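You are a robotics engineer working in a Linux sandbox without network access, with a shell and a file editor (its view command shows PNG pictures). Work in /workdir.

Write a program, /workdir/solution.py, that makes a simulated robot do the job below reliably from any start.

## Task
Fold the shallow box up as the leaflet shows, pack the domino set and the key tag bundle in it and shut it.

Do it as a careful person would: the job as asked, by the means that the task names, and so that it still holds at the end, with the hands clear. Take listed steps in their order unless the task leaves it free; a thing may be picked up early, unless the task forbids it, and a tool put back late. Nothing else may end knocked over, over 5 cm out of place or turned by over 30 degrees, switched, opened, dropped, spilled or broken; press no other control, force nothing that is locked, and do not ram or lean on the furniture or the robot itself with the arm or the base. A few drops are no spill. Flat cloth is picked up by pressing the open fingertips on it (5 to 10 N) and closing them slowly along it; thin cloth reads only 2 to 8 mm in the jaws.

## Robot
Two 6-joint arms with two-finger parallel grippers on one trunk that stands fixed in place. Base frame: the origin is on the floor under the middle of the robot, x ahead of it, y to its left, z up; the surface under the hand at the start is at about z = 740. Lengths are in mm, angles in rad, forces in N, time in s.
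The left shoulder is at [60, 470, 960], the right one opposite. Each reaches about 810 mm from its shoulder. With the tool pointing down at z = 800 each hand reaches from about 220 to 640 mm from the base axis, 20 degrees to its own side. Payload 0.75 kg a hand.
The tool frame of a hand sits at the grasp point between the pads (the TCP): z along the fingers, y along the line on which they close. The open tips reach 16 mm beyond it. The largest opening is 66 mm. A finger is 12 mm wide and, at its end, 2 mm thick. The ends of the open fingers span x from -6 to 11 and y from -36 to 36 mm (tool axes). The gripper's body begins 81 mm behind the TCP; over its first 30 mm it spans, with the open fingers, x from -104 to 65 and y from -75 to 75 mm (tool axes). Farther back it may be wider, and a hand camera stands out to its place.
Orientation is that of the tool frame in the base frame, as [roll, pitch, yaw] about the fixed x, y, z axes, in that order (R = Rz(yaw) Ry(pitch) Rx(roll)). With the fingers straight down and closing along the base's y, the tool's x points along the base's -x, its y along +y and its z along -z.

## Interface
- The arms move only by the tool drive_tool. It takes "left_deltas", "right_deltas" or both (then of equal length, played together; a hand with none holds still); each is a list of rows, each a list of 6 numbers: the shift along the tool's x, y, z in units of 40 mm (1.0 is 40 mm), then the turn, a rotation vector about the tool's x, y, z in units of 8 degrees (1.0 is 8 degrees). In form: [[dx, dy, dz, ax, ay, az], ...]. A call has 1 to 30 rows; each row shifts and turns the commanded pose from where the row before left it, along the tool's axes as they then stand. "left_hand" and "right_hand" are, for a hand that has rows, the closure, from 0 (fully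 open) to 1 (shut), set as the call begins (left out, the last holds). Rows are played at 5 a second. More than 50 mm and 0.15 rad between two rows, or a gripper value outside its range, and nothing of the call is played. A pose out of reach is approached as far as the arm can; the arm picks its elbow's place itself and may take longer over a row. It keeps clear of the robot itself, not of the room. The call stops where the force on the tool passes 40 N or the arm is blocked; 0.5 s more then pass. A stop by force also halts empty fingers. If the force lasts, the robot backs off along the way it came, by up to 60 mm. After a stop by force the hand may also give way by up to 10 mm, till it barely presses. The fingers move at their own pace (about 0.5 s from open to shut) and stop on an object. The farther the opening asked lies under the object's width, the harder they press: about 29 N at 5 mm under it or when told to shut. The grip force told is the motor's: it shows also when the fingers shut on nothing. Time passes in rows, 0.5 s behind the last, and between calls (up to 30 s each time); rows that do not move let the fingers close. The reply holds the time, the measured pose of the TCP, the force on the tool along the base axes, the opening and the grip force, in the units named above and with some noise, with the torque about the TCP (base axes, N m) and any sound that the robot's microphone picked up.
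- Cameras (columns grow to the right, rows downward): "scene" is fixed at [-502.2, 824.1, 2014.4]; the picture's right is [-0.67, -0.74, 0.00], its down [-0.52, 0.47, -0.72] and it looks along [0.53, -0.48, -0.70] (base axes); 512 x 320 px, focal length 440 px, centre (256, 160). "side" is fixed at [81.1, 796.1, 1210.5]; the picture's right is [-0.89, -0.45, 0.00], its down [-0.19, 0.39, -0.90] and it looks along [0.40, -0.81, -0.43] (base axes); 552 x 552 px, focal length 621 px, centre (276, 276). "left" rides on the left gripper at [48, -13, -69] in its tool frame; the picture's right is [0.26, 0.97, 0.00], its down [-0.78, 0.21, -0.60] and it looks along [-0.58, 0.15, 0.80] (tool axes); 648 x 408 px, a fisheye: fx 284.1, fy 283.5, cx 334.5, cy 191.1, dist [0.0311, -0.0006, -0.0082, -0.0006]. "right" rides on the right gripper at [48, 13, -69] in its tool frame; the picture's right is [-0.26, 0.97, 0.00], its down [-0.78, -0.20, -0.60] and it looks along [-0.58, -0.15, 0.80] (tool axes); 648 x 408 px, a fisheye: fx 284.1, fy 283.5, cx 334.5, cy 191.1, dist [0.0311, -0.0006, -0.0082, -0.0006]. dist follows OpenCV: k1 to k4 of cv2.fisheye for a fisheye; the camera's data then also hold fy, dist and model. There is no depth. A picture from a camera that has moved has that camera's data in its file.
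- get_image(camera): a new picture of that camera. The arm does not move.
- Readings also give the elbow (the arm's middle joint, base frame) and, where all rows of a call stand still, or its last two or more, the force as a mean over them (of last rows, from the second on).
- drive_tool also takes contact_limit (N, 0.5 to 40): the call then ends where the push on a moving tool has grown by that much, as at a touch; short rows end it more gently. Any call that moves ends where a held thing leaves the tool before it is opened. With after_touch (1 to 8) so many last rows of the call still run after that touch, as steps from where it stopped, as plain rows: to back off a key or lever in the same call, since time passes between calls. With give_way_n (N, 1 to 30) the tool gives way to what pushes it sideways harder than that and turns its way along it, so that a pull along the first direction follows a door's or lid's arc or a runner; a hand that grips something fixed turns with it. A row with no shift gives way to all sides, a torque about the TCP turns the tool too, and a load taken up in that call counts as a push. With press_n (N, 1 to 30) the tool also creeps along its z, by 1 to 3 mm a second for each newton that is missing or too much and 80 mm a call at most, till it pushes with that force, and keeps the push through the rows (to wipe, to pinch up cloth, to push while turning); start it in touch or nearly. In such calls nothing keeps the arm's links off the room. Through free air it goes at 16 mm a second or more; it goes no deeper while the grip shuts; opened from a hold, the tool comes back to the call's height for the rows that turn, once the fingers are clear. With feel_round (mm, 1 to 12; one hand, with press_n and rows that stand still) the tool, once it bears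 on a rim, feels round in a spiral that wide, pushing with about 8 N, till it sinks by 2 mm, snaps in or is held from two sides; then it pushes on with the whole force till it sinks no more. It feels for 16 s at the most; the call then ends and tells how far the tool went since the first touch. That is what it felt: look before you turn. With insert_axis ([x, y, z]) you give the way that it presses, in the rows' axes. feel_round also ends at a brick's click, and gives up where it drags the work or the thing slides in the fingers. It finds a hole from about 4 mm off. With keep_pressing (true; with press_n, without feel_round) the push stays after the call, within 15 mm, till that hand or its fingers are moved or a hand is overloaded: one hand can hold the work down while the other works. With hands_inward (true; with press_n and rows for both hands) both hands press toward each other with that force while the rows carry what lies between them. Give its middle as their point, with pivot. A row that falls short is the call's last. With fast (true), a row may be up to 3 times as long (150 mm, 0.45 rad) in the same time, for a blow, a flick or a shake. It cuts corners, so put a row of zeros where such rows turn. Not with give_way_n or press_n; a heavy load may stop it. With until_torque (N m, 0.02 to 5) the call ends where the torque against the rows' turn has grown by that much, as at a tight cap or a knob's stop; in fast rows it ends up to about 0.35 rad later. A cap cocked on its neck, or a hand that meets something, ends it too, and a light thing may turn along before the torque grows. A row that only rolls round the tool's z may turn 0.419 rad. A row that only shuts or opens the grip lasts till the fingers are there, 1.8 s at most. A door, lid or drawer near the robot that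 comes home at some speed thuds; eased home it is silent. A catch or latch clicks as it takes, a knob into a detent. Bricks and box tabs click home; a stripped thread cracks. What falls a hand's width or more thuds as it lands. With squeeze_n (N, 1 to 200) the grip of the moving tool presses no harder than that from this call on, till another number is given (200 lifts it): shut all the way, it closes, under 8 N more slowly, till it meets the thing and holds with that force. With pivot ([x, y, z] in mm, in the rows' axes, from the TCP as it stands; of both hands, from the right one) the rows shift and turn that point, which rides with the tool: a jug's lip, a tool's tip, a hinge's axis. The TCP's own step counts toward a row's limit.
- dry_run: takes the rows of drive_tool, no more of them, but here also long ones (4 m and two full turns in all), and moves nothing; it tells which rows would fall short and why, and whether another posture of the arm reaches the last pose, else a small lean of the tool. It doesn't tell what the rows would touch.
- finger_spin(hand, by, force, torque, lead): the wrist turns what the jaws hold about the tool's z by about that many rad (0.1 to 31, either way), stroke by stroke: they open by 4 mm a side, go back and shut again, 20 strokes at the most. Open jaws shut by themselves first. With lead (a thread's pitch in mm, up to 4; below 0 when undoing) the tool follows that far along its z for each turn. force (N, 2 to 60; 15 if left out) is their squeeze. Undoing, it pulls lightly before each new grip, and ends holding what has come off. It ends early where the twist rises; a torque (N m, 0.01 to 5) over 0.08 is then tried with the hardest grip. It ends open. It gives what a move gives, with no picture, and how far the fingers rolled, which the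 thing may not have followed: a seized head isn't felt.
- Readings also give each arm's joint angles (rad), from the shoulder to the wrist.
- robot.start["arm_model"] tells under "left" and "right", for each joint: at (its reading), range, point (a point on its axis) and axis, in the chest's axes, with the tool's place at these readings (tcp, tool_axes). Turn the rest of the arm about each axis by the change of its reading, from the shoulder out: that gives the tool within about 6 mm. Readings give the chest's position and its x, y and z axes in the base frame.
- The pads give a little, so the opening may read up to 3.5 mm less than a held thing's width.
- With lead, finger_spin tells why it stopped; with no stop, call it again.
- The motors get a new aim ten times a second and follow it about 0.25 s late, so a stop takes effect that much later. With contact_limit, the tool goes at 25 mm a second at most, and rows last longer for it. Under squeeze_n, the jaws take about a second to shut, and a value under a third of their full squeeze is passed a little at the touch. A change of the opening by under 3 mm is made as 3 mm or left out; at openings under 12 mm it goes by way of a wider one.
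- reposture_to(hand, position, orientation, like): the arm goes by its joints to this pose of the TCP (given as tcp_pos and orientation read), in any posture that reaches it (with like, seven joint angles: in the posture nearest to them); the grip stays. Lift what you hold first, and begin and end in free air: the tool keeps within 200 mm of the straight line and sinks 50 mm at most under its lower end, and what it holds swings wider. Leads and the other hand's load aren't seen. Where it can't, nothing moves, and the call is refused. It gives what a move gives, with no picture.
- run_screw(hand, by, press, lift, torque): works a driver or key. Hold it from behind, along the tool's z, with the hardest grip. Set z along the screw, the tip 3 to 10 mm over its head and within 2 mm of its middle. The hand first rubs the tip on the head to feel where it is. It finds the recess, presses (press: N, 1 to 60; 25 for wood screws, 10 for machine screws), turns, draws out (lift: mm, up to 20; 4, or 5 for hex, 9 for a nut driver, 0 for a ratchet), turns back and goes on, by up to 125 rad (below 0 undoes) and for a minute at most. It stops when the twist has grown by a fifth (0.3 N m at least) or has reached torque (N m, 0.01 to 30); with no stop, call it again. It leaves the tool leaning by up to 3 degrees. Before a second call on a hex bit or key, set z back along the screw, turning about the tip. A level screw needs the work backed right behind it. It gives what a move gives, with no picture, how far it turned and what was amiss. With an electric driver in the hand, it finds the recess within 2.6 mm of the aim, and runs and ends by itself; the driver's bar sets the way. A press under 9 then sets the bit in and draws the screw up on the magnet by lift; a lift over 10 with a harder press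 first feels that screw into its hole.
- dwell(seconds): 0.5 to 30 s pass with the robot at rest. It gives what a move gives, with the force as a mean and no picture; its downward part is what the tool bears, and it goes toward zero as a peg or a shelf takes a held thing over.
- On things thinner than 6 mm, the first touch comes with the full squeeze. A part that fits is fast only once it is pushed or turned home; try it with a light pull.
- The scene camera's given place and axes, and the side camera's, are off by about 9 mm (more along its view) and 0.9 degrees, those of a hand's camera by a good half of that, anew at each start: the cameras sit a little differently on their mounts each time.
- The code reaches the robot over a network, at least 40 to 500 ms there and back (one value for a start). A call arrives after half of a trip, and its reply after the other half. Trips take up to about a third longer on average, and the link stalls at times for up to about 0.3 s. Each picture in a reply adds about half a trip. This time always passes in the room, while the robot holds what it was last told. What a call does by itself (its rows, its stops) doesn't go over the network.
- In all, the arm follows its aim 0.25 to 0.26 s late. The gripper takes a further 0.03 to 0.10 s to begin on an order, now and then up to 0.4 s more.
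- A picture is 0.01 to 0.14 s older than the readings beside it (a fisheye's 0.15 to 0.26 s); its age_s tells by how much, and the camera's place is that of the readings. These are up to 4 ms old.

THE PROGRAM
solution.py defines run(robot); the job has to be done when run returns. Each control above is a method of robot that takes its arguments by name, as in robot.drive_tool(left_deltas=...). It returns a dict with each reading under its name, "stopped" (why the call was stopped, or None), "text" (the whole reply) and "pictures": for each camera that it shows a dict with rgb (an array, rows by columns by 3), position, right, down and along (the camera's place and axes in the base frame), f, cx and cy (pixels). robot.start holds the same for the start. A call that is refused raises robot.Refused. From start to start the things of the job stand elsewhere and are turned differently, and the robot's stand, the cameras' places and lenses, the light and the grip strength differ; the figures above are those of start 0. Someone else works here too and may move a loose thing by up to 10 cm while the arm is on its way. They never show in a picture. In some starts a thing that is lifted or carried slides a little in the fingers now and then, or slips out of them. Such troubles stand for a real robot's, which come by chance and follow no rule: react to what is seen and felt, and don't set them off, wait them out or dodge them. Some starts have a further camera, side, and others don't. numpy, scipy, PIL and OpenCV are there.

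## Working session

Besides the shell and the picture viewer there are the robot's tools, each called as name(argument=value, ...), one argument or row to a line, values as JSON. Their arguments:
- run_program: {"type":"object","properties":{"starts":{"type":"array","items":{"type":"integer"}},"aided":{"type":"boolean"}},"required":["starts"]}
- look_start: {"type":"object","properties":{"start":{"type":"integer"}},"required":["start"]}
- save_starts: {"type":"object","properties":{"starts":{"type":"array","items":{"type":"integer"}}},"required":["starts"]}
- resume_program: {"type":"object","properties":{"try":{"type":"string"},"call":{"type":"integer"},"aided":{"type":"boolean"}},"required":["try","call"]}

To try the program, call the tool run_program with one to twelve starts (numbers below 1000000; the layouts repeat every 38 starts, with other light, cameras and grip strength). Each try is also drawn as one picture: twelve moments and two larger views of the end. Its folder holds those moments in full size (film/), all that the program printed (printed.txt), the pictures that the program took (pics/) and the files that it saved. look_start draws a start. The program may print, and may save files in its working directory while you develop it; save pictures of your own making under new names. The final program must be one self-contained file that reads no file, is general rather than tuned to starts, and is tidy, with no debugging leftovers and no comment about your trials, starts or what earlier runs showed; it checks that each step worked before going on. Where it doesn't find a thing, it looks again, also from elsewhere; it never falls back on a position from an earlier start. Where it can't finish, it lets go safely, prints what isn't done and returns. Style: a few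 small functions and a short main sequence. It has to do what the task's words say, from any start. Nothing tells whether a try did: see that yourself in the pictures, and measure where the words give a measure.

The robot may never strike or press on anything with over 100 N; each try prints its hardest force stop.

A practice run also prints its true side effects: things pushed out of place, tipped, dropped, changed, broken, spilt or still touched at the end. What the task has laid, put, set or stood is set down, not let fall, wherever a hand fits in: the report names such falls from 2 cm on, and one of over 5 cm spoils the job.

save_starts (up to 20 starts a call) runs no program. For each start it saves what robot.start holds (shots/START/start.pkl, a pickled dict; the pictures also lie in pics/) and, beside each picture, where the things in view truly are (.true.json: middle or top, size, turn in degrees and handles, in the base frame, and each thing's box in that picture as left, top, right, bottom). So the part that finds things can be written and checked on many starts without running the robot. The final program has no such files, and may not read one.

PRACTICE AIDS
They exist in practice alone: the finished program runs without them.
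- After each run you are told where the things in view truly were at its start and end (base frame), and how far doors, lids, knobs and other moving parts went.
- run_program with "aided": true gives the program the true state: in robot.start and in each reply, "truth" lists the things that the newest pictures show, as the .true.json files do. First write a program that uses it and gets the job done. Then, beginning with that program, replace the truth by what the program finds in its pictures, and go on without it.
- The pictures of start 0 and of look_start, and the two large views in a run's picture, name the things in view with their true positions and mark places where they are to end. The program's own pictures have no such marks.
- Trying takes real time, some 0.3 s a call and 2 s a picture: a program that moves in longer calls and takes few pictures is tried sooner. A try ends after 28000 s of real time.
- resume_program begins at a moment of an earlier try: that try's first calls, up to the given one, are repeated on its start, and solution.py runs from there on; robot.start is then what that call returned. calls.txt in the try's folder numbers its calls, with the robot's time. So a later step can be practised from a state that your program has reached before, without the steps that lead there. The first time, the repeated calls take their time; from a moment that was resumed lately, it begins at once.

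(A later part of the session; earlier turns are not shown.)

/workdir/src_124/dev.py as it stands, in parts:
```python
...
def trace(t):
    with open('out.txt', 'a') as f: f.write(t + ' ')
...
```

run_program(
  starts=[6158,6161,6165,6168,6170,6172,6174,6178,6183,6189],
)

```text
start 6158: the program ran to its end; ended at 1358 s after 1011 calls; force stops 0; side effects: none; picture: runs/124_start6158/film.png
truly, at the start (base frame, mm): shallow box middle [380.0, -26.0, 741.0], turned -8.0 degrees; domino set middle [491.0, -379.0, 753.0], turned 122.0 degrees; shallow box inside top [380.0, -24.0, 743.0], turned -8.0 degrees; key tag bundle middle [554.0, 394.0, 752.0], turned 36.0 degrees; shallow box wall top middle [361.0, -160.0, 741.0], turned to -0.0 degrees (shut 90.0, open 0.0); shallow box inner wall middle [357.0, -187.0, 741.0], turned to 0.0 degrees (shut 90.0, open 0.0); shallow box front wall middle [365.0, -132.0, 741.0], turned to -0.0 degrees (shut 90.0, open 0.0); shallow box right front ear middle [465.0, -147.0, 741.0], turned to -0.0 degrees (shut 90.0, open 0.0); shallow box left front ear middle [264.0, -118.0, 741.0], turned to -0.0 degrees (shut 90.0, open 0.0); shallow box right side middle [481.0, -41.0, 741.0], turned to -0.0 degrees (shut 90.0, open 0.0); shallow box lid middle [410.0, 180.0, 741.0], turned to 0.0 degrees (shut 90.0, open 0.0); shallow box left lid wing middle [320.0, 196.0, 741.0], turned to 0.0 degrees (shut 90.0, open 0.0); shallow box left side middle [279.0, -11.0, 741.0], turned to -0.0 degrees (shut 90.0, open 0.0); shallow box lid flap middle [424.0, 276.0, 741.0], turned to 0.0 degrees (shut 90.0, open 0.0); shallow box back wall middle [395.0, 80.0, 741.0], turned to -0.0 degrees (shut 90.0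, open 0.0); shallow box left back ear middle [295.0, 94.0, 741.0], turned to 0.0 degrees (shut 90.0, open 0.0)
truly, at the end (base frame, mm): shallow box middle [419.0, -14.0, 741.0], turned 3.0 degrees; domino set middle [419.0, -37.0, 756.0], turned -176.0 degrees; shallow box inside top [418.0, -12.0, 743.0], turned 3.0 degrees; key tag bundle middle [416.0, 20.0, 755.0], turned 3.0 degrees; shallow box wall top middle [422.0, -92.0, 792.0], turned to 88.2 degrees (shut 90.0, open 0.0); shallow box left front ear middle [375.0, -95.0, 767.0], turned to 89.6 degrees (shut 90.0, open 0.0); shallow box front wall middle [422.0, -96.0, 767.0], turned to 89.4 degrees (shut 90.0, open 0.0); shallow box inner wall middle [422.0, -89.0, 767.0], turned to 91.0 degrees (shut 90.0, open 0.0); shallow box lid flap middle [422.0, -84.0, 767.0], turned to 86.0 degrees (shut 90.0, open 0.0); shallow box right front ear middle [469.0, -90.0, 766.0], turned to 89.6 degrees (shut 90.0, open 0.0); shallow box left back ear middle [366.0, 61.0, 766.0], turned to 91.7 degrees (shut 90.0, open 0.0); shallow box back wall middle [415.0, 69.0, 767.0], turned to 87.8 degrees (shut 90.0, open 0.0); shallow box right back ear middle [463.0, 65.0, 766.0], turned to 92.7 degrees (shut 90.0, open 0.0); shallow box left side middle [342.0, -18.0, 767.0], turned to 90.0 degrees (shut 90.0, open 0.0); shallow box left lid wing middle [347.0, -13.0, 770.0], turned to 91.9 degrees (shut 90.0, open 0.0)
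truly, parts that move: shallow box wall top turns from 90 (shut) to 0 (open) degrees: -0 at the start, -0 to 97.9 on the way, 88.2 at the end; shallow box inner wall turns from 90 (shut) to 0 (open) degrees: 0 at the start, -0.3 to 109.7 on the way, 91 at the end; shallow box front wall turns from 90 (shut) to 0 (open) degrees: -0 at the start, -0.1 to 90.6 on the way, 89.4 at the end; shallow box right front ear turns from 90 (shut) to 0 (open) degrees: -0 at the start, -78.8 to 149.3 on the way, 89.6 at the end; shallow box left front ear turns from 90 (shut) to 0 (open) degrees: -0 at the start, -78.5 to 146.5 on the way, 89.6 at the end; shallow box right side turns from 90 (shut) to 0 (open) degrees: -0 at the start, -0 to 160.9 on the way, 90.9 at the end; shallow box lid turns from 90 (shut) to 0 (open) degrees: 0 at the start, -0.2 to 93.7 on the way, 93.7 at the end; shallow box left lid wing turns from 90 (shut) to 0 (open) degrees: 0 at the start, 0 to 154.2 on the way, 91.9 at the end
The box is folded, packed and shut.

start 6161: the program ran to its end; ended at 1408 s after 981 calls; force stops 0; side effects: none; picture: runs/124_start6161/film.png
truly, at the start (base frame, mm): shallow box middle [452.0, -153.0, 741.0], turned 15.0 degrees; domino set middle [411.0, -473.0, 753.0], turned -146.0 degrees; shallow box inside top [451.0, -151.0, 743.0], turned 15.0 degrees; key tag bundle middle [492.0, 309.0, 752.0], turned 12.0 degrees; shallow box lid middle [399.0, 48.0, 741.0], turned to 0.0 degrees (shut 90.0, open 0.0); shallow box left lid wing middle [310.0, 28.0, 741.0], turned to 0.0 degrees (shut 90.0, open 0.0); shallow box lid flap middle [375.0, 142.0, 741.0], turned to 0.0 degrees (shut 90.0, open 0.0); shallow box left front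 ear middle [381.0, -283.0, 741.0], turned to -0.0 degrees (shut 90.0, open 0.0); shallow box right lid wing middle [486.0, 75.0, 741.0], turned to 0.0 degrees (shut 90.0, open 0.0); shallow box back wall middle [425.0, -50.0, 741.0], turned to -0.0 degrees (shut 90.0, open 0.0); shallow box left back ear middle [327.0, -76.0, 741.0], turned to 0.0 degrees (shut 90.0, open 0.0); shallow box left side middle [353.0, -179.0, 741.0], turned to -0.0 degrees (shut 90.0, open 0.0); shallow box wall top middle [486.0, -284.0, 741.0], turned to -0.0 degrees (shut 90.0, open 0.0); shallow box front wall middle [479.0, -256.0, 741.0], turned to -0.0 degrees (shut 90.0, open 0.0); shallow box inner wall middle [493.0, -311.0, 741.0], turned to 0.0 degrees (shut 90.0, open 0.0); shallow box right back ear middle [523.0, -25.0, 741.0], turned to 0.0 degrees (shut 90.0, open 0.0)
truly, at the end (base frame, mm): shallow box middle [413.0, -20.0, 741.0], turned 0.0 degrees; domino set middle [413.0, -44.0, 756.0], turned -180.0 degrees; shallow box inside top [413.0, -19.0, 743.0], turned 0.0 degrees; key tag bundle middle [414.0, 13.0, 755.0], turned 0.0 degrees; shallow box wall top middle [413.0, -99.0, 792.0], turned to 87.4 degrees (shut 90.0, open 0.0); shallow box left front ear middle [365.0, -99.0, 767.0], turned to 89.6 degrees (shut 90.0, open 0.0); shallow box front wall middle [413.0, -102.0, 767.0], turned to 89.4 degrees (shut 90.0, open 0.0); shallow box inner wall middle [413.0, -95.0, 767.0], turned to 91.8 degrees (shut 90.0, open 0.0); shallow box lid flap middle [413.0, -91.0, 766.0], turned to 85.7 degrees (shut 90.0, open 0.0); shallow box right front ear middle [460.0, -99.0, 766.0], turned to 89.6 degrees (shut 90.0, open 0.0); shallow box left back ear middle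 [365.0, 58.0, 766.0], turned to 91.1 degrees (shut 90.0, open 0.0); shallow box back wall middle [413.0, 62.0, 767.0], turned to 87.7 degrees (shut 90.0, open 0.0); shallow box right back ear middle [461.0, 57.0, 766.0], turned to 91.3 degrees (shut 90.0, open 0.0); shallow box left side middle [336.0, -20.0, 767.0], turned to 90.0 degrees (shut 90.0, open 0.0)
truly, parts that move: shallow box lid turns from 90 (shut) to 0 (open) degrees: 0 at the start, -1.7 to 94 on the way, 94 at the end; shallow box left lid wing turns from 90 (shut) to 0 (open) degrees: 0 at the start, 0 to 158.4 on the way, 94.6 at the end; shallow box lid flap turns from 90 (shut) to 0 (open) degrees: 0 at the start, 0 to 109.3 on the way, 85.7 at the end; shallow box left front ear turns from 90 (shut) to 0 (open) degrees: -0 at the start, -77.4 to 147.3 on the way, 89.6 at the end; shallow box right lid wing turns from 90 (shut) to 0 (open) degrees: 0 at the start, 0 to 160.5 on the way, 95.7 at the end; shallow box back wall turns from 90 (shut) to 0 (open) degrees: -0 at the start, -0.2 to 90.8 on the way, 87.7 at the end; shallow box left back ear turns from 90 (shut) to 0 (open) degrees: 0 at the start, -77.4 to 172 on the way, 91.1 at the end; shallow box left side turns from 90 (shut) to 0 (open) degrees: -0 at the start, -0 to 160.5 on the way, 90 at the end
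The box is folded, packed and shut.

start 6165: the program ran to its end; ended at 1648 s after 1306 calls; force stops 1, the hardest at 40 N; side effects: none; picture: runs/124_start6165/film.png
truly, at the start (base frame, mm): shallow box middle [395.0, 96.0, 741.0], turned -148.0 degrees; domino set middle [441.0, -310.0, 753.0], turned -174.0 degrees; shallow box inside top [396.0, 94.0, 743.0], turned -148.0 degrees; key tag bundle middle [579.0, 340.0, 752.0], turned 68.0 degrees; shallow box right back ear middle [365.0, -48.0, 741.0], turned to 0.0 degrees (shut 90.0, open 0.0); shallow box right lid wing middle [429.0, -132.0, 741.0], turned to 0.0 degrees (shut 90.0, open 0.0); shallow box right side middle [308.0, 42.0, 741.0], turned to -0.0 degrees (shut 90.0, open 0.0); shallow box back wall middle [451.0, 5.0, 741.0], turned to -0.0 degrees (shut 90.0, open 0.0); shallow box lid middle [505.0, -81.0, 741.0], turned to 0.0 degrees (shut 90.0, open 0.0); shallow box lid flap middle [555.0, -164.0, 741.0], turned to 0.0 degrees (shut 90.0, open 0.0); shallow box left lid wing middle [584.0, -36.0, 741.0], turned to 0.0 degrees (shut 90.0, open 0.0); shallow box right front ear middle [252.0, 134.0, 741.0], turned to -0.0 degrees (shut 90.0, open 0.0); shallow box left back ear middle [537.0, 59.0, 741.0], turned to 0.0 degrees (shut 90.0, open 0.0); shallow box front wall middle [339.0, 187.0, 741.0], turned to -0.0 degrees (shut 90.0, open 0.0); shallow box left side middle [481.0, 149.0, 741.0], turned to -0.0 degrees (shut 90.0, open 0.0); shallow box wall top middle [324.0, 211.0, 741.0], turned to -0.0 degrees (shut 90.0, open 0.0)
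truly, at the end (base frame, mm): shallow box middle [416.0, 20.0, 741.0], turned -178.0 degrees; domino set middle [419.0, -12.0, 756.0], turned -178.0 degrees; shallow box inside top [417.0, 18.0, 743.0], turned -178.0 degrees; key tag bundle middle [417.0, 46.0, 755.0], turned 2.0 degrees; shallow box wall top middle [414.0, 98.0, 792.0], turned to 88.3 degrees (shut 90.0, open 0.0); shallow box front wall middle [414.0, 102.0, 767.0], turned to 89.4 degrees (shut 90.0, open 0.0); shallow box inner wall middle [414.0, 94.0, 767.0], turned to 90.8 degrees (shut 90.0, open 0.0); shallow box lid flap middle [414.0, 90.0, 766.0], turned to 85.8 degrees (shut 90.0, open 0.0); shallow box left front ear middle [461.0, 100.0, 766.0], turned to 89.6 degrees (shut 90.0, open 0.0); shallow box right back ear middle [370.0, -59.0, 766.0], turned to 91.3 degrees (shut 90.0, open 0.0); shallow box back wall middle [419.0, -63.0, 767.0], turned to 87.7 degrees (shut 90.0, open 0.0); shallow box left back ear middle [467.0, -56.0, 766.0], turned to 91.8 degrees (shut 90.0, open 0.0); shallow box right side middle [340.0, 18.0, 767.0], turned to 90.1 degrees (shut 90.0, open 0.0)
truly, parts that move: shallow box right back ear turns from 90 (shut) to 0 (open) degrees: 0 at the start, -78.9 to 172 on the way, 91.3 at the end; shallow box right lid wing turns from 90 (shut) to 0 (open) degrees: 0 at the start, 0 to 158.7 on the way, 94.5 at the end; shallow box right side turns from 90 (shut) to 0 (open) degrees: -0 at the start, -0 to 161.1 on the way, 90.1 at the end; shallow box back wall turns from 90 (shut) to 0 (open) degrees: -0 at the start, -0 to 90.9 on the way, 87.7 at the end; shallow box lid turns from 90 (shut) to 0 (open) degrees: 0 at the start, -1.9 to 94 on the way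, 94 at the end; shallow box lid flap turns from 90 (shut) to 0 (open) degrees: 0 at the start, 0 to 109.9 on the way, 85.8 at the end; shallow box left lid wing turns from 90 (shut) to 0 (open) degrees: 0 at the start, 0 to 168.7 on the way, 97.3 at the end; shallow box right front ear turns from 90 (shut) to 0 (open) degrees: -0 at the start, -78.9 to 147.4 on the way, 89.6 at the end
loosen: the flap slipped off the finger
loosen: the flap slipped off the finger
loosen: the flap slipped off the finger
loosen: stopped in row 2 (left hand): the force on the tool passed its limit at 40 N (the readings are from after the stop); the commanded pose is now the measured one
loosen: the flap slipped off the finger
The box is folded, packed and shut.

start 6168: the program ran to its end; ended at 1403 s after 1001 calls; force stops 0; side effects: none; picture: runs/124_start6168/film.png
truly, at the start (base frame, mm): shallow box middle [455.0, 91.0, 741.0], turned 139.0 degrees; domino set middle [597.0, -294.0, 753.0], turned -140.0 degrees; shallow box inside top [454.0, 90.0, 743.0], turned 139.0 degrees; key tag bundle middle [428.0, 387.0, 752.0], turned -150.0 degrees; shallow box right front ear middle [448.0, 239.0, 741.0], turned to -0.0 degrees (shut 90.0, open 0.0); shallow box right side middle [378.0, 157.0, 741.0], turned to 0.0 degrees (shut 90.0, open 0.0); shallow box lid middle [319.0, -67.0, 741.0], turned to -0.0 degrees (shut 90.0, open 0.0); shallow box front wall middle [524.0, 172.0, 741.0], turned to -0.0 degrees (shut 90.0, open 0.0); shallow box left lid wing middle [387.0, -129.0, 741.0], turned to 0.0 degrees (shut 90.0, open 0.0); shallow box wall top middle [543.0, 194.0, 741.0], turned to -0.0 degrees (shut 90.0, open 0.0); shallow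 box inner wall middle [561.0, 215.0, 741.0], turned to 0.0 degrees (shut 90.0, open 0.0); shallow box back wall middle [385.0, 10.0, 741.0], turned to -0.0 degrees (shut 90.0, open 0.0); shallow box lid flap middle [256.0, -141.0, 741.0], turned to -0.0 degrees (shut 90.0, open 0.0); shallow box right lid wing middle [248.0, -10.0, 741.0], turned to 0.0 degrees (shut 90.0, open 0.0); shallow box left back ear middle [463.0, -56.0, 741.0], turned to 0.0 degrees (shut 90.0, open 0.0); shallow box right back ear middle [309.0, 76.0, 741.0], turned to 0.0 degrees (shut 90.0, open 0.0)
truly, at the end (base frame, mm): shallow box middle [400.0, 19.0, 741.0], turned -178.0 degrees; domino set middle [402.0, -11.0, 756.0], turned -178.0 degrees; shallow box inside top [400.0, 17.0, 743.0], turned -178.0 degrees; key tag bundle middle [402.0, 44.0, 755.0], turned -179.0 degrees; shallow box wall top middle [398.0, 97.0, 792.0], turned to 87.4 degrees (shut 90.0, open 0.0); shallow box right front ear middle [351.0, 96.0, 767.0], turned to 89.6 degrees (shut 90.0, open 0.0); shallow box front wall middle [398.0, 101.0, 767.0], turned to 89.4 degrees (shut 90.0, open 0.0); shallow box inner wall middle [398.0, 94.0, 767.0], turned to 91.7 degrees (shut 90.0, open 0.0); shallow box lid flap middle [398.0, 89.0, 765.0], turned to 85.4 degrees (shut 90.0, open 0.0); shallow box left front ear middle [445.0, 99.0, 767.0], turned to 89.6 degrees (shut 90.0, open 0.0); shallow box right back ear middle [354.0, -60.0, 766.0], turned to 91.5 degrees (shut 90.0, open 0.0); shallow box back wall middle [403.0, -64.0, 767.0], turned to 87.8 degrees (shut 90.0, open 0.0); shallow box left back ear middle [451.0, -57.0, 766.0], turned to 91.6 degrees (shut 90.0, open 0.0); shallow box right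 side middle [324.0, 17.0, 767.0], turned to 90.0 degrees (shut 90.0, open 0.0)
truly, parts that move: shallow box right front ear turns from 90 (shut) to 0 (open) degrees: -0 at the start, -78.2 to 146.8 on the way, 89.6 at the end; shallow box right side turns from 90 (shut) to 0 (open) degrees: 0 at the start, -0.9 to 160.7 on the way, 90 at the end; shallow box lid turns from 90 (shut) to 0 (open) degrees: -0 at the start, -0.1 to 94.3 on the way, 94.3 at the end; shallow box front wall turns from 90 (shut) to 0 (open) degrees: -0 at the start, -0.1 to 90.6 on the way, 89.4 at the end; shallow box left lid wing turns from 90 (shut) to 0 (open) degrees: 0 at the start, 0 to 170.3 on the way, 99.9 at the end; shallow box wall top turns from 90 (shut) to 0 (open) degrees: -0 at the start, -0 to 97.6 on the way, 87.4 at the end; shallow box inner wall turns from 90 (shut) to 0 (open) degrees: 0 at the start, -0.4 to 109.6 on the way, 91.7 at the end; shallow box back wall turns from 90 (shut) to 0 (open) degrees: -0 at the start, -0.5 to 90.9 on the way, 87.8 at the end
The box is folded, packed and shut.

start 6170: the program ran to its end; ended at 1692 s after 1069 calls; force stops 0; side effects: none; picture: runs/124_start6170/film.png
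truly, at the start (base frame, mm): shallow box middle [438.0, -26.0, 741.0], turned -21.0 degrees; domino set middle [394.0, -369.0, 753.0], turned -66.0 degrees; shallow box inside top [439.0, -24.0, 743.0], turned -21.0 degrees; key tag bundle middle [452.0, 333.0, 752.0], turned -66.0 degrees; shallow box left back ear middle [383.0, 110.0, 741.0], turned to 0.0 degrees (shut 90.0, open 0.0); shallow box left front ear middle [305.0, -89.0, 741.0], turned to -0.0 degrees (shut 90.0, open 0.0); shallow box inner wall middle [379.0, -178.0, 741.0], turned to 0.0 degrees (shut 90.0, open 0.0); shallow box wall top middle [389.0, -152.0, 741.0], turned to -0.0 degrees (shut 90.0, open 0.0); shallow box front wall middle [399.0, -125.0, 741.0], turned to -0.0 degrees (shut 90.0, open 0.0); shallow box left side middle [344.0, 11.0, 741.0], turned to -0.0 degrees (shut 90.0, open 0.0); shallow box left lid wing middle [431.0, 204.0, 741.0], turned to 0.0 degrees (shut 90.0, open 0.0); shallow box back wall middle [477.0, 74.0, 741.0], turned to -0.0 degrees (shut 90.0, open 0.0); shallow box right front ear middle [494.0, -163.0, 741.0], turned to -0.0 degrees (shut 90.0, open 0.0); shallow box lid middle [515.0, 168.0, 741.0], turned to 0.0 degrees (shut 90.0, open 0.0); shallow box right side middle [533.0, -63.0, 741.0], turned to -0.0 degrees (shut 90.0, open 0.0); shallow box right back ear middle [572.0, 36.0, 741.0], turned to 0.0 degrees (shut 90.0, open 0.0)
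truly, at the end (base frame, mm): shallow box middle [416.0, -15.0, 741.0], turned -3.0 degrees; domino set middle [414.0, -39.0, 756.0], turned -3.0 degrees; shallow box inside top [416.0, -14.0, 743.0], turned -3.0 degrees; key tag bundle middle [417.0, 20.0, 755.0], turned -4.0 degrees; shallow box wall top middle [412.0, -94.0, 792.0], turned to 87.5 degrees (shut 90.0, open 0.0); shallow box left front ear middle [365.0, -91.0, 767.0], turned to 89.6 degrees (shut 90.0, open 0.0); shallow box front wall middle [412.0, -97.0, 767.0], turned to 89.4 degrees (shut 90.0, open 0.0); shallow box inner wall middle [412.0, -90.0, 767.0], turned to 91.7 degrees (shut 90.0, open 0.0); shallow box lid flap middle [412.0, -85.0, 765.0], turned to 85.3 degrees (shut 90.0, open 0.0); shallow box right front ear middle [459.0, -96.0, 767.0], turned to 89.6 degrees (shut 90.0, open 0.0); shallow box left back ear middle [372.0, 65.0, 766.0], turned to 90.7 degrees (shut 90.0, open 0.0); shallow box back wall middle [421.0, 67.0, 767.0], turned to 87.7 degrees (shut 90.0, open 0.0); shallow box right back ear middle [469.0, 60.0, 766.0], turned to 90.4 degrees (shut 90.0, open 0.0)
truly, parts that move: shallow box left back ear turns from 90 (shut) to 0 (open) degrees: 0 at the start, -78 to 172 on the way, 90.7 at the end; shallow box left front ear turns from 90 (shut) to 0 (open) degrees: -0 at the start, -78 to 145.7 on the way, 89.6 at the end; shallow box inner wall turns from 90 (shut) to 0 (open) degrees: 0 at the start, 0 to 109.1 on the way, 91.7 at the end; shallow box wall top turns from 90 (shut) to 0 (open) degrees: -0 at the start, -0 to 97.4 on the way, 87.5 at the end; shallow box front wall turns from 90 (shut) to 0 (open) degrees: -0 at the start, -0.1 to 90.7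 on the way, 89.4 at the end; shallow box left side turns from 90 (shut) to 0 (open) degrees: -0 at the start, -0 to 160.7 on the way, 90 at the end; shallow box left lid wing turns from 90 (shut) to 0 (open) degrees: 0 at the start, 0 to 155.6 on the way, 92.8 at the end; shallow box back wall turns from 90 (shut) to 0 (open) degrees: -0 at the start, -0.1 to 90.9 on the way, 87.7 at the end
loosen: the flap slipped off the finger
The box is folded, packed and shut.

start 6172: the program ran to its end; ended at 1652 s after 1251 calls; force stops 0; side effects: none; picture: runs/124_start6172/film.png
truly, at the start (base frame, mm): shallow box middle [497.0, -24.0, 741.0], turned 9.0 degrees; domino set middle [695.0, -352.0, 753.0], turned 124.0 degrees; shallow box inside top [497.0, -23.0, 743.0], turned 9.0 degrees; key tag bundle middle [613.0, 325.0, 752.0], turned -62.0 degrees; shallow box left lid wing middle [373.0, 170.0, 741.0], turned to 0.0 degrees (shut 90.0, open 0.0); shallow box lid middle [464.0, 181.0, 741.0], turned to 0.0 degrees (shut 90.0, open 0.0); shallow box left back ear middle [380.0, 64.0, 741.0], turned to 0.0 degrees (shut 90.0, open 0.0); shallow box back wall middle [480.0, 81.0, 741.0], turned to -0.0 degrees (shut 90.0, open 0.0); shallow box lid flap middle [448.0, 277.0, 741.0], turned to 0.0 degrees (shut 90.0, open 0.0); shallow box right lid wing middle [553.0, 199.0, 741.0], turned to 0.0 degrees (shut 90.0, open 0.0); shallow box left side middle [397.0, -41.0, 741.0], turned to -0.0 degrees (shut 90.0, open 0.0); shallow box right back ear middle [580.0, 97.0, 741.0], turned to 0.0 degrees (shut 90.0, open 0.0); shallow box right side middle [598.0, -8.0, 741.0], turned to -0.0 degrees (shut 90.0, open 0.0); shallow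 box left front ear middle [414.0, -147.0, 741.0], turned to -0.0 degrees (shut 90.0, open 0.0); shallow box front wall middle [514.0, -130.0, 741.0], turned to -0.0 degrees (shut 90.0, open 0.0); shallow box wall top middle [519.0, -158.0, 741.0], turned to -0.0 degrees (shut 90.0, open 0.0)
truly, at the end (base frame, mm): shallow box middle [445.0, -12.0, 741.0], turned -3.0 degrees; domino set middle [443.0, -36.0, 756.0], turned 177.0 degrees; shallow box inside top [445.0, -11.0, 743.0], turned -3.0 degrees; key tag bundle middle [447.0, 22.0, 755.0], turned -2.0 degrees; shallow box wall top middle [441.0, -91.0, 792.0], turned to 87.4 degrees (shut 90.0, open 0.0); shallow box left front ear middle [394.0, -88.0, 767.0], turned to 89.6 degrees (shut 90.0, open 0.0); shallow box front wall middle [441.0, -94.0, 767.0], turned to 89.4 degrees (shut 90.0, open 0.0); shallow box inner wall middle [441.0, -87.0, 767.0], turned to 91.8 degrees (shut 90.0, open 0.0); shallow box lid flap middle [441.0, -82.0, 768.0], turned to 86.3 degrees (shut 90.0, open 0.0); shallow box left back ear middle [400.0, 68.0, 766.0], turned to 91.3 degrees (shut 90.0, open 0.0); shallow box right front ear middle [488.0, -93.0, 766.0], turned to 89.6 degrees (shut 90.0, open 0.0); shallow box back wall middle [449.0, 70.0, 767.0], turned to 87.7 degrees (shut 90.0, open 0.0)
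truly, parts that move: shallow box left lid wing turns from 90 (shut) to 0 (open) degrees: 0 at the start, -1.7 to 172 on the way, 102.6 at the end; shallow box lid turns from 90 (shut) to 0 (open) degrees: 0 at the start, -1.9 to 93.5 on the way, 93.5 at the end; shallow box left back ear turns from 90 (shut) to 0 (open) degrees: 0 at the start, -76.7 to 172 on the way, 91.3 at the end; shallow box back wall turns from 90 (shut) to 0 (open) degrees: -0 at the start, -0.2 to 90.9 on the way, 87.7 at the end; shallow box lid flap turns from 90 (shut) to 0 (open) degrees: 0 at the start, 0 to 112.4 on the way, 86.3 at the end; shallow box right lid wing turns from 90 (shut) to 0 (open) degrees: 0 at the start, 0 to 164.5 on the way, 98.3 at the end; shallow box left side turns from 90 (shut) to 0 (open) degrees: -0 at the start, -0.7 to 160.3 on the way, 90 at the end; shallow box right back ear turns from 90 (shut) to 0 (open) degrees: 0 at the start, -78.3 to 172 on the way, 92.1 at the end
loosen: the flap slipped off the finger
loosen: the flap slipped off the finger
The box is folded, packed and shut.

start 6174: the program ran to its end; ended at 1513 s after 964 calls; force stops 0; side effects: none; picture: runs/124_start6174/film.png
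truly, at the start (base frame, mm): shallow box middle [456.0, -136.0, 741.0], turned 1.0 degrees; domino set middle [472.0, -547.0, 753.0], turned 40.0 degrees; shallow box inside top [456.0, -134.0, 743.0], turned 1.0 degrees; key tag bundle middle [517.0, 247.0, 752.0], turned -155.0 degrees; shallow box left front ear middle [356.0, -245.0, 741.0], turned to -0.0 degrees (shut 90.0, open 0.0); shallow box wall top middle [457.0, -271.0, 741.0], turned to -0.0 degrees (shut 90.0, open 0.0); shallow box inner wall middle [458.0, -299.0, 741.0], turned to 0.0 degrees (shut 90.0, open 0.0); shallow box front wall middle [457.0, -243.0, 741.0], turned to -0.0 degrees (shut 90.0, open 0.0); shallow box left lid wing middle [363.0, 75.0, 741.0], turned to 0.0 degrees (shut 90.0, open 0.0); shallow box left side middle [355.0, -137.0, 741.0], turned to -0.0 degrees (shut 90.0, open 0.0); shallow box left back ear middle [354.0, -31.0, 741.0], turned to 0.0 degrees (shut 90.0, open 0.0); shallow box lid middle [454.0, 72.0, 741.0], turned to 0.0 degrees (shut 90.0, open 0.0); shallow box back wall middle [455.0, -29.0, 741.0], turned to -0.0 degrees (shut 90.0, open 0.0); shallow box lid flap middle [453.0, 169.0, 741.0], turned to 0.0 degrees (shut 90.0, open 0.0); shallow box right front ear middle [559.0, -243.0, 741.0], turned to -0.0 degrees (shut 90.0, open 0.0); shallow box right lid wing middle [545.0, 76.0, 741.0], turned to 0.0 degrees (shut 90.0, open 0.0)
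truly, at the end (base frame, mm): shallow box middle [413.0, -19.0, 741.0], turned -2.0 degrees; domino set middle [413.0, -43.0, 756.0], turned -2.0 degrees; shallow box inside top [413.0, -18.0, 743.0], turned -2.0 degrees; key tag bundle middle [414.0, 14.0, 755.0], turned 179.0 degrees; shallow box wall top middle [410.0, -98.0, 792.0], turned to 88.6 degrees (shut 90.0, open 0.0); shallow box left front ear middle [363.0, -96.0, 767.0], turned to 89.6 degrees (shut 90.0, open 0.0); shallow box front wall middle [410.0, -101.0, 767.0], turned to 89.4 degrees (shut 90.0, open 0.0); shallow box inner wall middle [410.0, -94.0, 767.0], turned to 90.6 degrees (shut 90.0, open 0.0); shallow box lid flap middle [410.0, -90.0, 764.0], turned to 85.0 degrees (shut 90.0, open 0.0); shallow box right front ear middle [457.0, -99.0, 767.0], turned to 89.6 degrees (shut 90.0, open 0.0); shallow box left back ear middle [367.0, 60.0, 766.0], turned to 90.8 degrees (shut 90.0, open 0.0); shallow box back wall middle [416.0, 63.0, 767.0], turned to 87.8 degrees (shut 90.0, open 0.0); shallow box right back ear middle [464.0, 57.0, 766.0], turned to 91.2 degrees (shut 90.0, open 0.0)
truly, parts that move: shallow box left front ear turns from 90 (shut) to 0 (open) degrees: -0 at the start, -78.9 to 145.4 on the way, 89.6 at the end; shallow box wall top turns from 90 (shut) to 0 (open) degrees: -0 at the start, -0 to 97.7 on the way, 88.6 at the end; shallow box inner wall turns from 90 (shut) to 0 (open) degrees: 0 at the start, 0 to 109.4 on the way, 90.6 at the end; shallow box front wall turns from 90 (shut) to 0 (open) degrees: -0 at the start, -0.1 to 90.7 on the way, 89.4 at the end; shallow box left lid wing turns from 90 (shut) to 0 (open) degrees: 0 at the start, 0 to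 169 on the way, 100.3 at the end; shallow box left side turns from 90 (shut) to 0 (open) degrees: -0 at the start, -0 to 160.9 on the way, 90 at the end; shallow box left back ear turns from 90 (shut) to 0 (open) degrees: 0 at the start, -78.8 to 172 on the way, 90.8 at the end; shallow box lid turns from 90 (shut) to 0 (open) degrees: 0 at the start, -2.2 to 94.7 on the way, 94.7 at the end
pack: the domino set has slipped out of the hand
The box is folded, packed and shut.

start 6178: the program ran to its end; ended at 1344 s after 1028 calls; force stops 0; side effects: none; picture: runs/124_start6178/film.png
truly, at the start (base frame, mm): shallow box middle [478.0, -72.0, 741.0], turned -2.0 degrees; domino set middle [548.0, -389.0, 753.0], turned 117.0 degrees; shallow box inside top [478.0, -71.0, 743.0], turned -2.0 degrees; key tag bundle middle [688.0, 360.0, 752.0], turned 140.0 degrees; shallow box inner wall middle [471.0, -235.0, 741.0], turned to 0.0 degrees (shut 90.0, open 0.0); shallow box wall top middle [472.0, -207.0, 741.0], turned to -0.0 degrees (shut 90.0, open 0.0); shallow box front wall middle [473.0, -179.0, 741.0], turned to -0.0 degrees (shut 90.0, open 0.0); shallow box left front ear middle [372.0, -176.0, 741.0], turned to -0.0 degrees (shut 90.0, open 0.0); shallow box right front ear middle [575.0, -184.0, 741.0], turned to -0.0 degrees (shut 90.0, open 0.0); shallow box left side middle [376.0, -68.0, 741.0], turned to -0.0 degrees (shut 90.0, open 0.0); shallow box right side middle [579.0, -77.0, 741.0], turned to -0.0 degrees (shut 90.0, open 0.0); shallow box back wall middle [482.0, 34.0, 741.0], turned to -0.0 degrees (shut 90.0, open 0.0); shallow box left back ear middle [381.0, 38.0, 741.0], turned to 0.0 degrees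 (shut 90.0, open 0.0); kitchen scale tare button middle [632.0, 1075.0, 839.0], slid to -0.0 (shut 0.0, open 2.0); shallow box right back ear middle [584.0, 30.0, 741.0], turned to 0.0 degrees (shut 90.0, open 0.0)
truly, at the end (base frame, mm): shallow box middle [443.0, -11.0, 741.0], turned -2.0 degrees; domino set middle [443.0, -36.0, 756.0], turned 179.0 degrees; shallow box inside top [443.0, -9.0, 743.0], turned -2.0 degrees; key tag bundle middle [443.0, 26.0, 755.0], turned 176.0 degrees; shallow box wall top middle [439.0, -90.0, 792.0], turned to 87.6 degrees (shut 90.0, open 0.0); shallow box left front ear middle [392.0, -87.0, 767.0], turned to 89.6 degrees (shut 90.0, open 0.0); shallow box front wall middle [439.0, -93.0, 767.0], turned to 89.4 degrees (shut 90.0, open 0.0); shallow box inner wall middle [440.0, -86.0, 767.0], turned to 91.6 degrees (shut 90.0, open 0.0); shallow box left back ear middle [397.0, 69.0, 766.0], turned to 91.1 degrees (shut 90.0, open 0.0); shallow box lid flap middle [440.0, -81.0, 765.0], turned to 85.4 degrees (shut 90.0, open 0.0); shallow box back wall middle [446.0, 71.0, 767.0], turned to 87.8 degrees (shut 90.0, open 0.0); shallow box right front ear middle [486.0, -91.0, 766.0], turned to 89.6 degrees (shut 90.0, open 0.0); shallow box right back ear middle [494.0, 64.0, 766.0], turned to 91.5 degrees (shut 90.0, open 0.0)
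truly, parts that move: shallow box inner wall turns from 90 (shut) to 0 (open) degrees: 0 at the start, -0.4 to 109.2 on the way, 91.6 at the end; shallow box wall top turns from 90 (shut) to 0 (open) degrees: -0 at the start, -0 to 97.6 on the way, 87.6 at the end; shallow box front wall turns from 90 (shut) to 0 (open) degrees: -0 at the start, -0.1 to 90.6 on the way, 89.4 at the end; shallow box left front ear turns from 90 (shut) to 0 (open) degrees: -0 at the start, -77.2 to 147.2 on the way, 89.6 at the end; shallow box right front ear turns from 90 (shut) to 0 (open) degrees: -0 at the start, -78.9 to 147.7 on the way, 89.6 at the end; shallow box left side turns from 90 (shut) to 0 (open) degrees: -0 at the start, -2.6 to 160.4 on the way, 90 at the end; shallow box right side turns from 90 (shut) to 0 (open) degrees: -0 at the start, -0 to 161.2 on the way, 90.4 at the end; shallow box back wall turns from 90 (shut) to 0 (open) degrees: -0 at the start, -0.2 to 90.8 on the way, 87.8 at the end
pack: the fingers do not pass the domino set
The box is folded, packed and shut.

start 6183: the program ran to its end; ended at 1413 s after 981 calls; force stops 0; side effects: none; picture: runs/124_start6183/film.png
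truly, at the start (base frame, mm): shallow box middle [467.0, -60.0, 741.0], turned 20.0 degrees; domino set middle [580.0, -374.0, 753.0], turned 11.0 degrees; shallow box inside top [467.0, -59.0, 743.0], turned 20.0 degrees; key tag bundle middle [419.0, 309.0, 752.0], turned 116.0 degrees; shallow box left lid wing middle [308.0, 106.0, 741.0], turned to 0.0 degrees (shut 90.0, open 0.0); shallow box lid middle [395.0, 135.0, 741.0], turned to 0.0 degrees (shut 90.0, open 0.0); shallow box left back ear middle [335.0, 4.0, 741.0], turned to 0.0 degrees (shut 90.0, open 0.0); shallow box back wall middle [430.0, 40.0, 741.0], turned to -0.0 degrees (shut 90.0, open 0.0); shallow box left front ear middle [409.0, -196.0, 741.0], turned to -0.0 degrees (shut 90.0, open 0.0); shallow box lid flap middle [361.0, 226.0, 741.0], turned to 0.0 degrees (shut 90.0, open 0.0); shallow box left side middle [372.0, -96.0, 741.0], turned to -0.0 degrees (shut 90.0, open 0.0); shallow box right lid wing middle [479.0, 170.0, 741.0], turned to 0.0 degrees (shut 90.0, open 0.0); shallow box front wall middle [504.0, -161.0, 741.0], turned to -0.0 degrees (shut 90.0, open 0.0); shallow box wall top middle [514.0, -187.0, 741.0], turned to -0.0 degrees (shut 90.0, open 0.0); shallow box right back ear middle [525.0, 74.0, 741.0], turned to 0.0 degrees (shut 90.0, open 0.0); shallow box inner wall middle [524.0, -213.0, 741.0], turned to 0.0 degrees (shut 90.0, open 0.0)
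truly, at the end (base frame, mm): shallow box middle [406.0, -27.0, 741.0], turned 1.0 degrees; domino set middle [406.0, -50.0, 756.0], turned 2.0 degrees; shallow box inside top [406.0, -25.0, 743.0], turned 1.0 degrees; key tag bundle middle [409.0, 7.0, 755.0], turned -179.0 degrees; shallow box wall top middle [407.0, -105.0, 792.0], turned to 88.1 degrees (shut 90.0, open 0.0); shallow box left front ear middle [360.0, -106.0, 767.0], turned to 89.6 degrees (shut 90.0, open 0.0); shallow box front wall middle [407.0, -109.0, 767.0], turned to 89.4 degrees (shut 90.0, open 0.0); shallow box inner wall middle [407.0, -102.0, 767.0], turned to 91.1 degrees (shut 90.0, open 0.0); shallow box lid flap middle [407.0, -97.0, 769.0], turned to 86.6 degrees (shut 90.0, open 0.0); shallow box right front ear middle [454.0, -105.0, 766.0], turned to 89.6 degrees (shut 90.0, open 0.0); shallow box left back ear middle [356.0, 50.0, 766.0], turned to 91.0 degrees (shut 90.0, open 0.0); shallow box back wall middle [405.0, 56.0, 767.0], turned to 87.6 degrees (shut 90.0, open 0.0); shallow box right back ear middle [453.0, 51.0, 766.0], turned to 91.1 degrees (shut 90.0, open 0.0); shallow box left side middle [329.0, -28.0, 767.0], turned to 90.0 degrees (shut 90.0, open 0.0); shallow box left lid wing middle [335.0, -24.0, 771.0], turned to 93.7 degrees (shut 90.0, open 0.0); shallow box lid middle [406.0, -20.0, 790.0], turned to 93.1 degrees (shut 90.0, open 0.0)
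truly, parts that move: shallow box left lid wing turns from 90 (shut) to 0 (open) degrees: 0 at the start, -0.1 to 157.5 on the way, 93.7 at the end; shallow box lid turns from 90 (shut) to 0 (open) degrees: 0 at the start, -1.9 to 93.1 on the way, 93.1 at the end; shallow box left back ear turns from 90 (shut) to 0 (open) degrees: 0 at the start, -75.2 to 172 on the way, 91 at the end; shallow box back wall turns from 90 (shut) to 0 (open) degrees: -0 at the start, -0.1 to 90.9 on the way, 87.6 at the end; shallow box left front ear turns from 90 (shut) to 0 (open) degrees: -0 at the start, -75.2 to 150.2 on the way, 89.6 at the end; shallow box lid flap turns from 90 (shut) to 0 (open) degrees: 0 at the start, 0 to 108.5 on the way, 86.6 at the end; shallow box left side turns from 90 (shut) to 0 (open) degrees: -0 at the start, -0.2 to 159.8 on the way, 90 at the end; shallow box right lid wing turns from 90 (shut) to 0 (open) degrees: 0 at the start, 0 to 158.7 on the way, 93.7 at the end
The box is folded, packed and shut.

start 6189: the program ran to its end; ended at 1346 s after 959 calls; force stops 0; side effects: none; picture: runs/124_start6189/film.png
truly, at the start (base frame, mm): shallow box middle [420.0, -45.0, 741.0], turned -20.0 degrees; domino set middle [469.0, -489.0, 753.0], turned 66.0 degrees; shallow box inside top [421.0, -43.0, 743.0], turned -20.0 degrees; key tag bundle middle [629.0, 256.0, 752.0], turned -87.0 degrees; shallow box inner wall middle [365.0, -198.0, 741.0], turned to 0.0 degrees (shut 90.0, open 0.0); shallow box wall top middle [374.0, -172.0, 741.0], turned to -0.0 degrees (shut 90.0, open 0.0); shallow box front wall middle [384.0, -145.0, 741.0], turned to -0.0 degrees (shut 90.0, open 0.0); shallow box left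 front ear middle [288.0, -111.0, 741.0], turned to -0.0 degrees (shut 90.0, open 0.0); shallow box right front ear middle [479.0, -181.0, 741.0], turned to -0.0 degrees (shut 90.0, open 0.0); shallow box left side middle [325.0, -10.0, 741.0], turned to -0.0 degrees (shut 90.0, open 0.0); shallow box right side middle [516.0, -80.0, 741.0], turned to -0.0 degrees (shut 90.0, open 0.0); shallow box back wall middle [457.0, 55.0, 741.0], turned to -0.0 degrees (shut 90.0, open 0.0)
truly, at the end (base frame, mm): shallow box middle [416.0, -19.0, 741.0], turned 0.0 degrees; domino set middle [415.0, -41.0, 756.0], turned 0.0 degrees; shallow box inside top [416.0, -17.0, 743.0], turned 0.0 degrees; key tag bundle middle [417.0, 17.0, 755.0], turned -1.0 degrees; shallow box wall top middle [416.0, -97.0, 792.0], turned to 88.2 degrees (shut 90.0, open 0.0); shallow box left front ear middle [368.0, -97.0, 767.0], turned to 89.6 degrees (shut 90.0, open 0.0); shallow box front wall middle [416.0, -101.0, 767.0], turned to 89.4 degrees (shut 90.0, open 0.0); shallow box inner wall middle [416.0, -93.0, 767.0], turned to 91.0 degrees (shut 90.0, open 0.0); shallow box lid flap middle [416.0, -89.0, 769.0], turned to 86.9 degrees (shut 90.0, open 0.0); shallow box right front ear middle [462.0, -97.0, 766.0], turned to 89.6 degrees (shut 90.0, open 0.0); shallow box left back ear middle [367.0, 59.0, 767.0], turned to 91.5 degrees (shut 90.0, open 0.0); shallow box back wall middle [416.0, 64.0, 767.0], turned to 87.7 degrees (shut 90.0, open 0.0); shallow box right back ear middle [464.0, 58.0, 766.0], turned to 92.4 degrees (shut 90.0, open 0.0); shallow box left side middle [339.0, -19.0, 767.0], turned to 89.9 degrees (shut 90.0, open 0.0); shallow box left lid wing middle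 [345.0, -15.0, 771.0], turned to 94.8 degrees (shut 90.0, open 0.0)
truly, parts that move: shallow box inner wall turns from 90 (shut) to 0 (open) degrees: 0 at the start, -0.4 to 109.4 on the way, 91 at the end; shallow box wall top turns from 90 (shut) to 0 (open) degrees: -0 at the start, -0.1 to 98.1 on the way, 88.2 at the end; shallow box front wall turns from 90 (shut) to 0 (open) degrees: -0 at the start, -0.1 to 90.6 on the way, 89.4 at the end; shallow box left front ear turns from 90 (shut) to 0 (open) degrees: -0 at the start, -77.7 to 148.1 on the way, 89.6 at the end; shallow box right front ear turns from 90 (shut) to 0 (open) degrees: -0 at the start, -78.8 to 148.6 on the way, 89.6 at the end; shallow box left side turns from 90 (shut) to 0 (open) degrees: -0 at the start, -0 to 160.6 on the way, 89.9 at the end; shallow box right side turns from 90 (shut) to 0 (open) degrees: -0 at the start, -0 to 160.9 on the way, 90.9 at the end; shallow box back wall turns from 90 (shut) to 0 (open) degrees: -0 at the start, -0.1 to 90.9 on the way, 87.7 at the end
lock_front: the inner wall does not fold down
The box is folded, packed and shut.
```

```bash
cd /workdir; cmp solution.py runs/124_start6189/solution.py && echo same; grep -c "dbg\|trace(\|DEV\|open(\|truth" solution.py; for d in runs/124_start*; do echo "$d: $(tr '\n' '|' < $d/printed.txt | cut -c1-330)"; done; python - <<'E'
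import cv2, glob, numpy as np
ims=[]
for d in sorted(glob.glob('runs/124_start*')):
    im=cv2.resize(cv2.imread(sorted(glob.glob(d+'/film/*.png'))[-1]),(480,300)); cv2.putText(im,d[-4:],(8,28),0,0.9,(0,255,0),2); ims.append(im)
ims+=[ims[0]*0]*2
cv2.imwrite('v/a.png',np.vstack([np.hstack(ims[i:i+3]) for i in range(0,12,3)]))
E
```

```text
same
0
runs/124_start6158: The box is folded, packed and shut.|
runs/124_start6161: The box is folded, packed and shut.|
runs/124_start6165: loosen: the flap slipped off the finger|loosen: the flap slipped off the finger|loosen: the flap slipped off the finger|loosen: stopped in row 2 (left hand): the force on the tool passed its limit at 40 N (the readings are from after the stop); the commanded pose is now the measured one|loosen: the flap slipped off the finger|Th
runs/124_start6168: The box is folded, packed and shut.|
runs/124_start6170: loosen: the flap slipped off the finger|The box is folded, packed and shut.|
runs/124_start6172: loosen: the flap slipped off the finger|loosen: the flap slipped off the finger|The box is folded, packed and shut.|
runs/124_start6174: pack: the domino set has slipped out of the hand|The box is folded, packed and shut.|
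runs/124_start6178: pack: the fingers do not pass the domino set|The box is folded, packed and shut.|
runs/124_start6183: The box is folded, packed and shut.|
runs/124_start6189: lock_front: the inner wall does not fold down|The box is folded, packed and shut.|
```

View /workdir/v/a.png

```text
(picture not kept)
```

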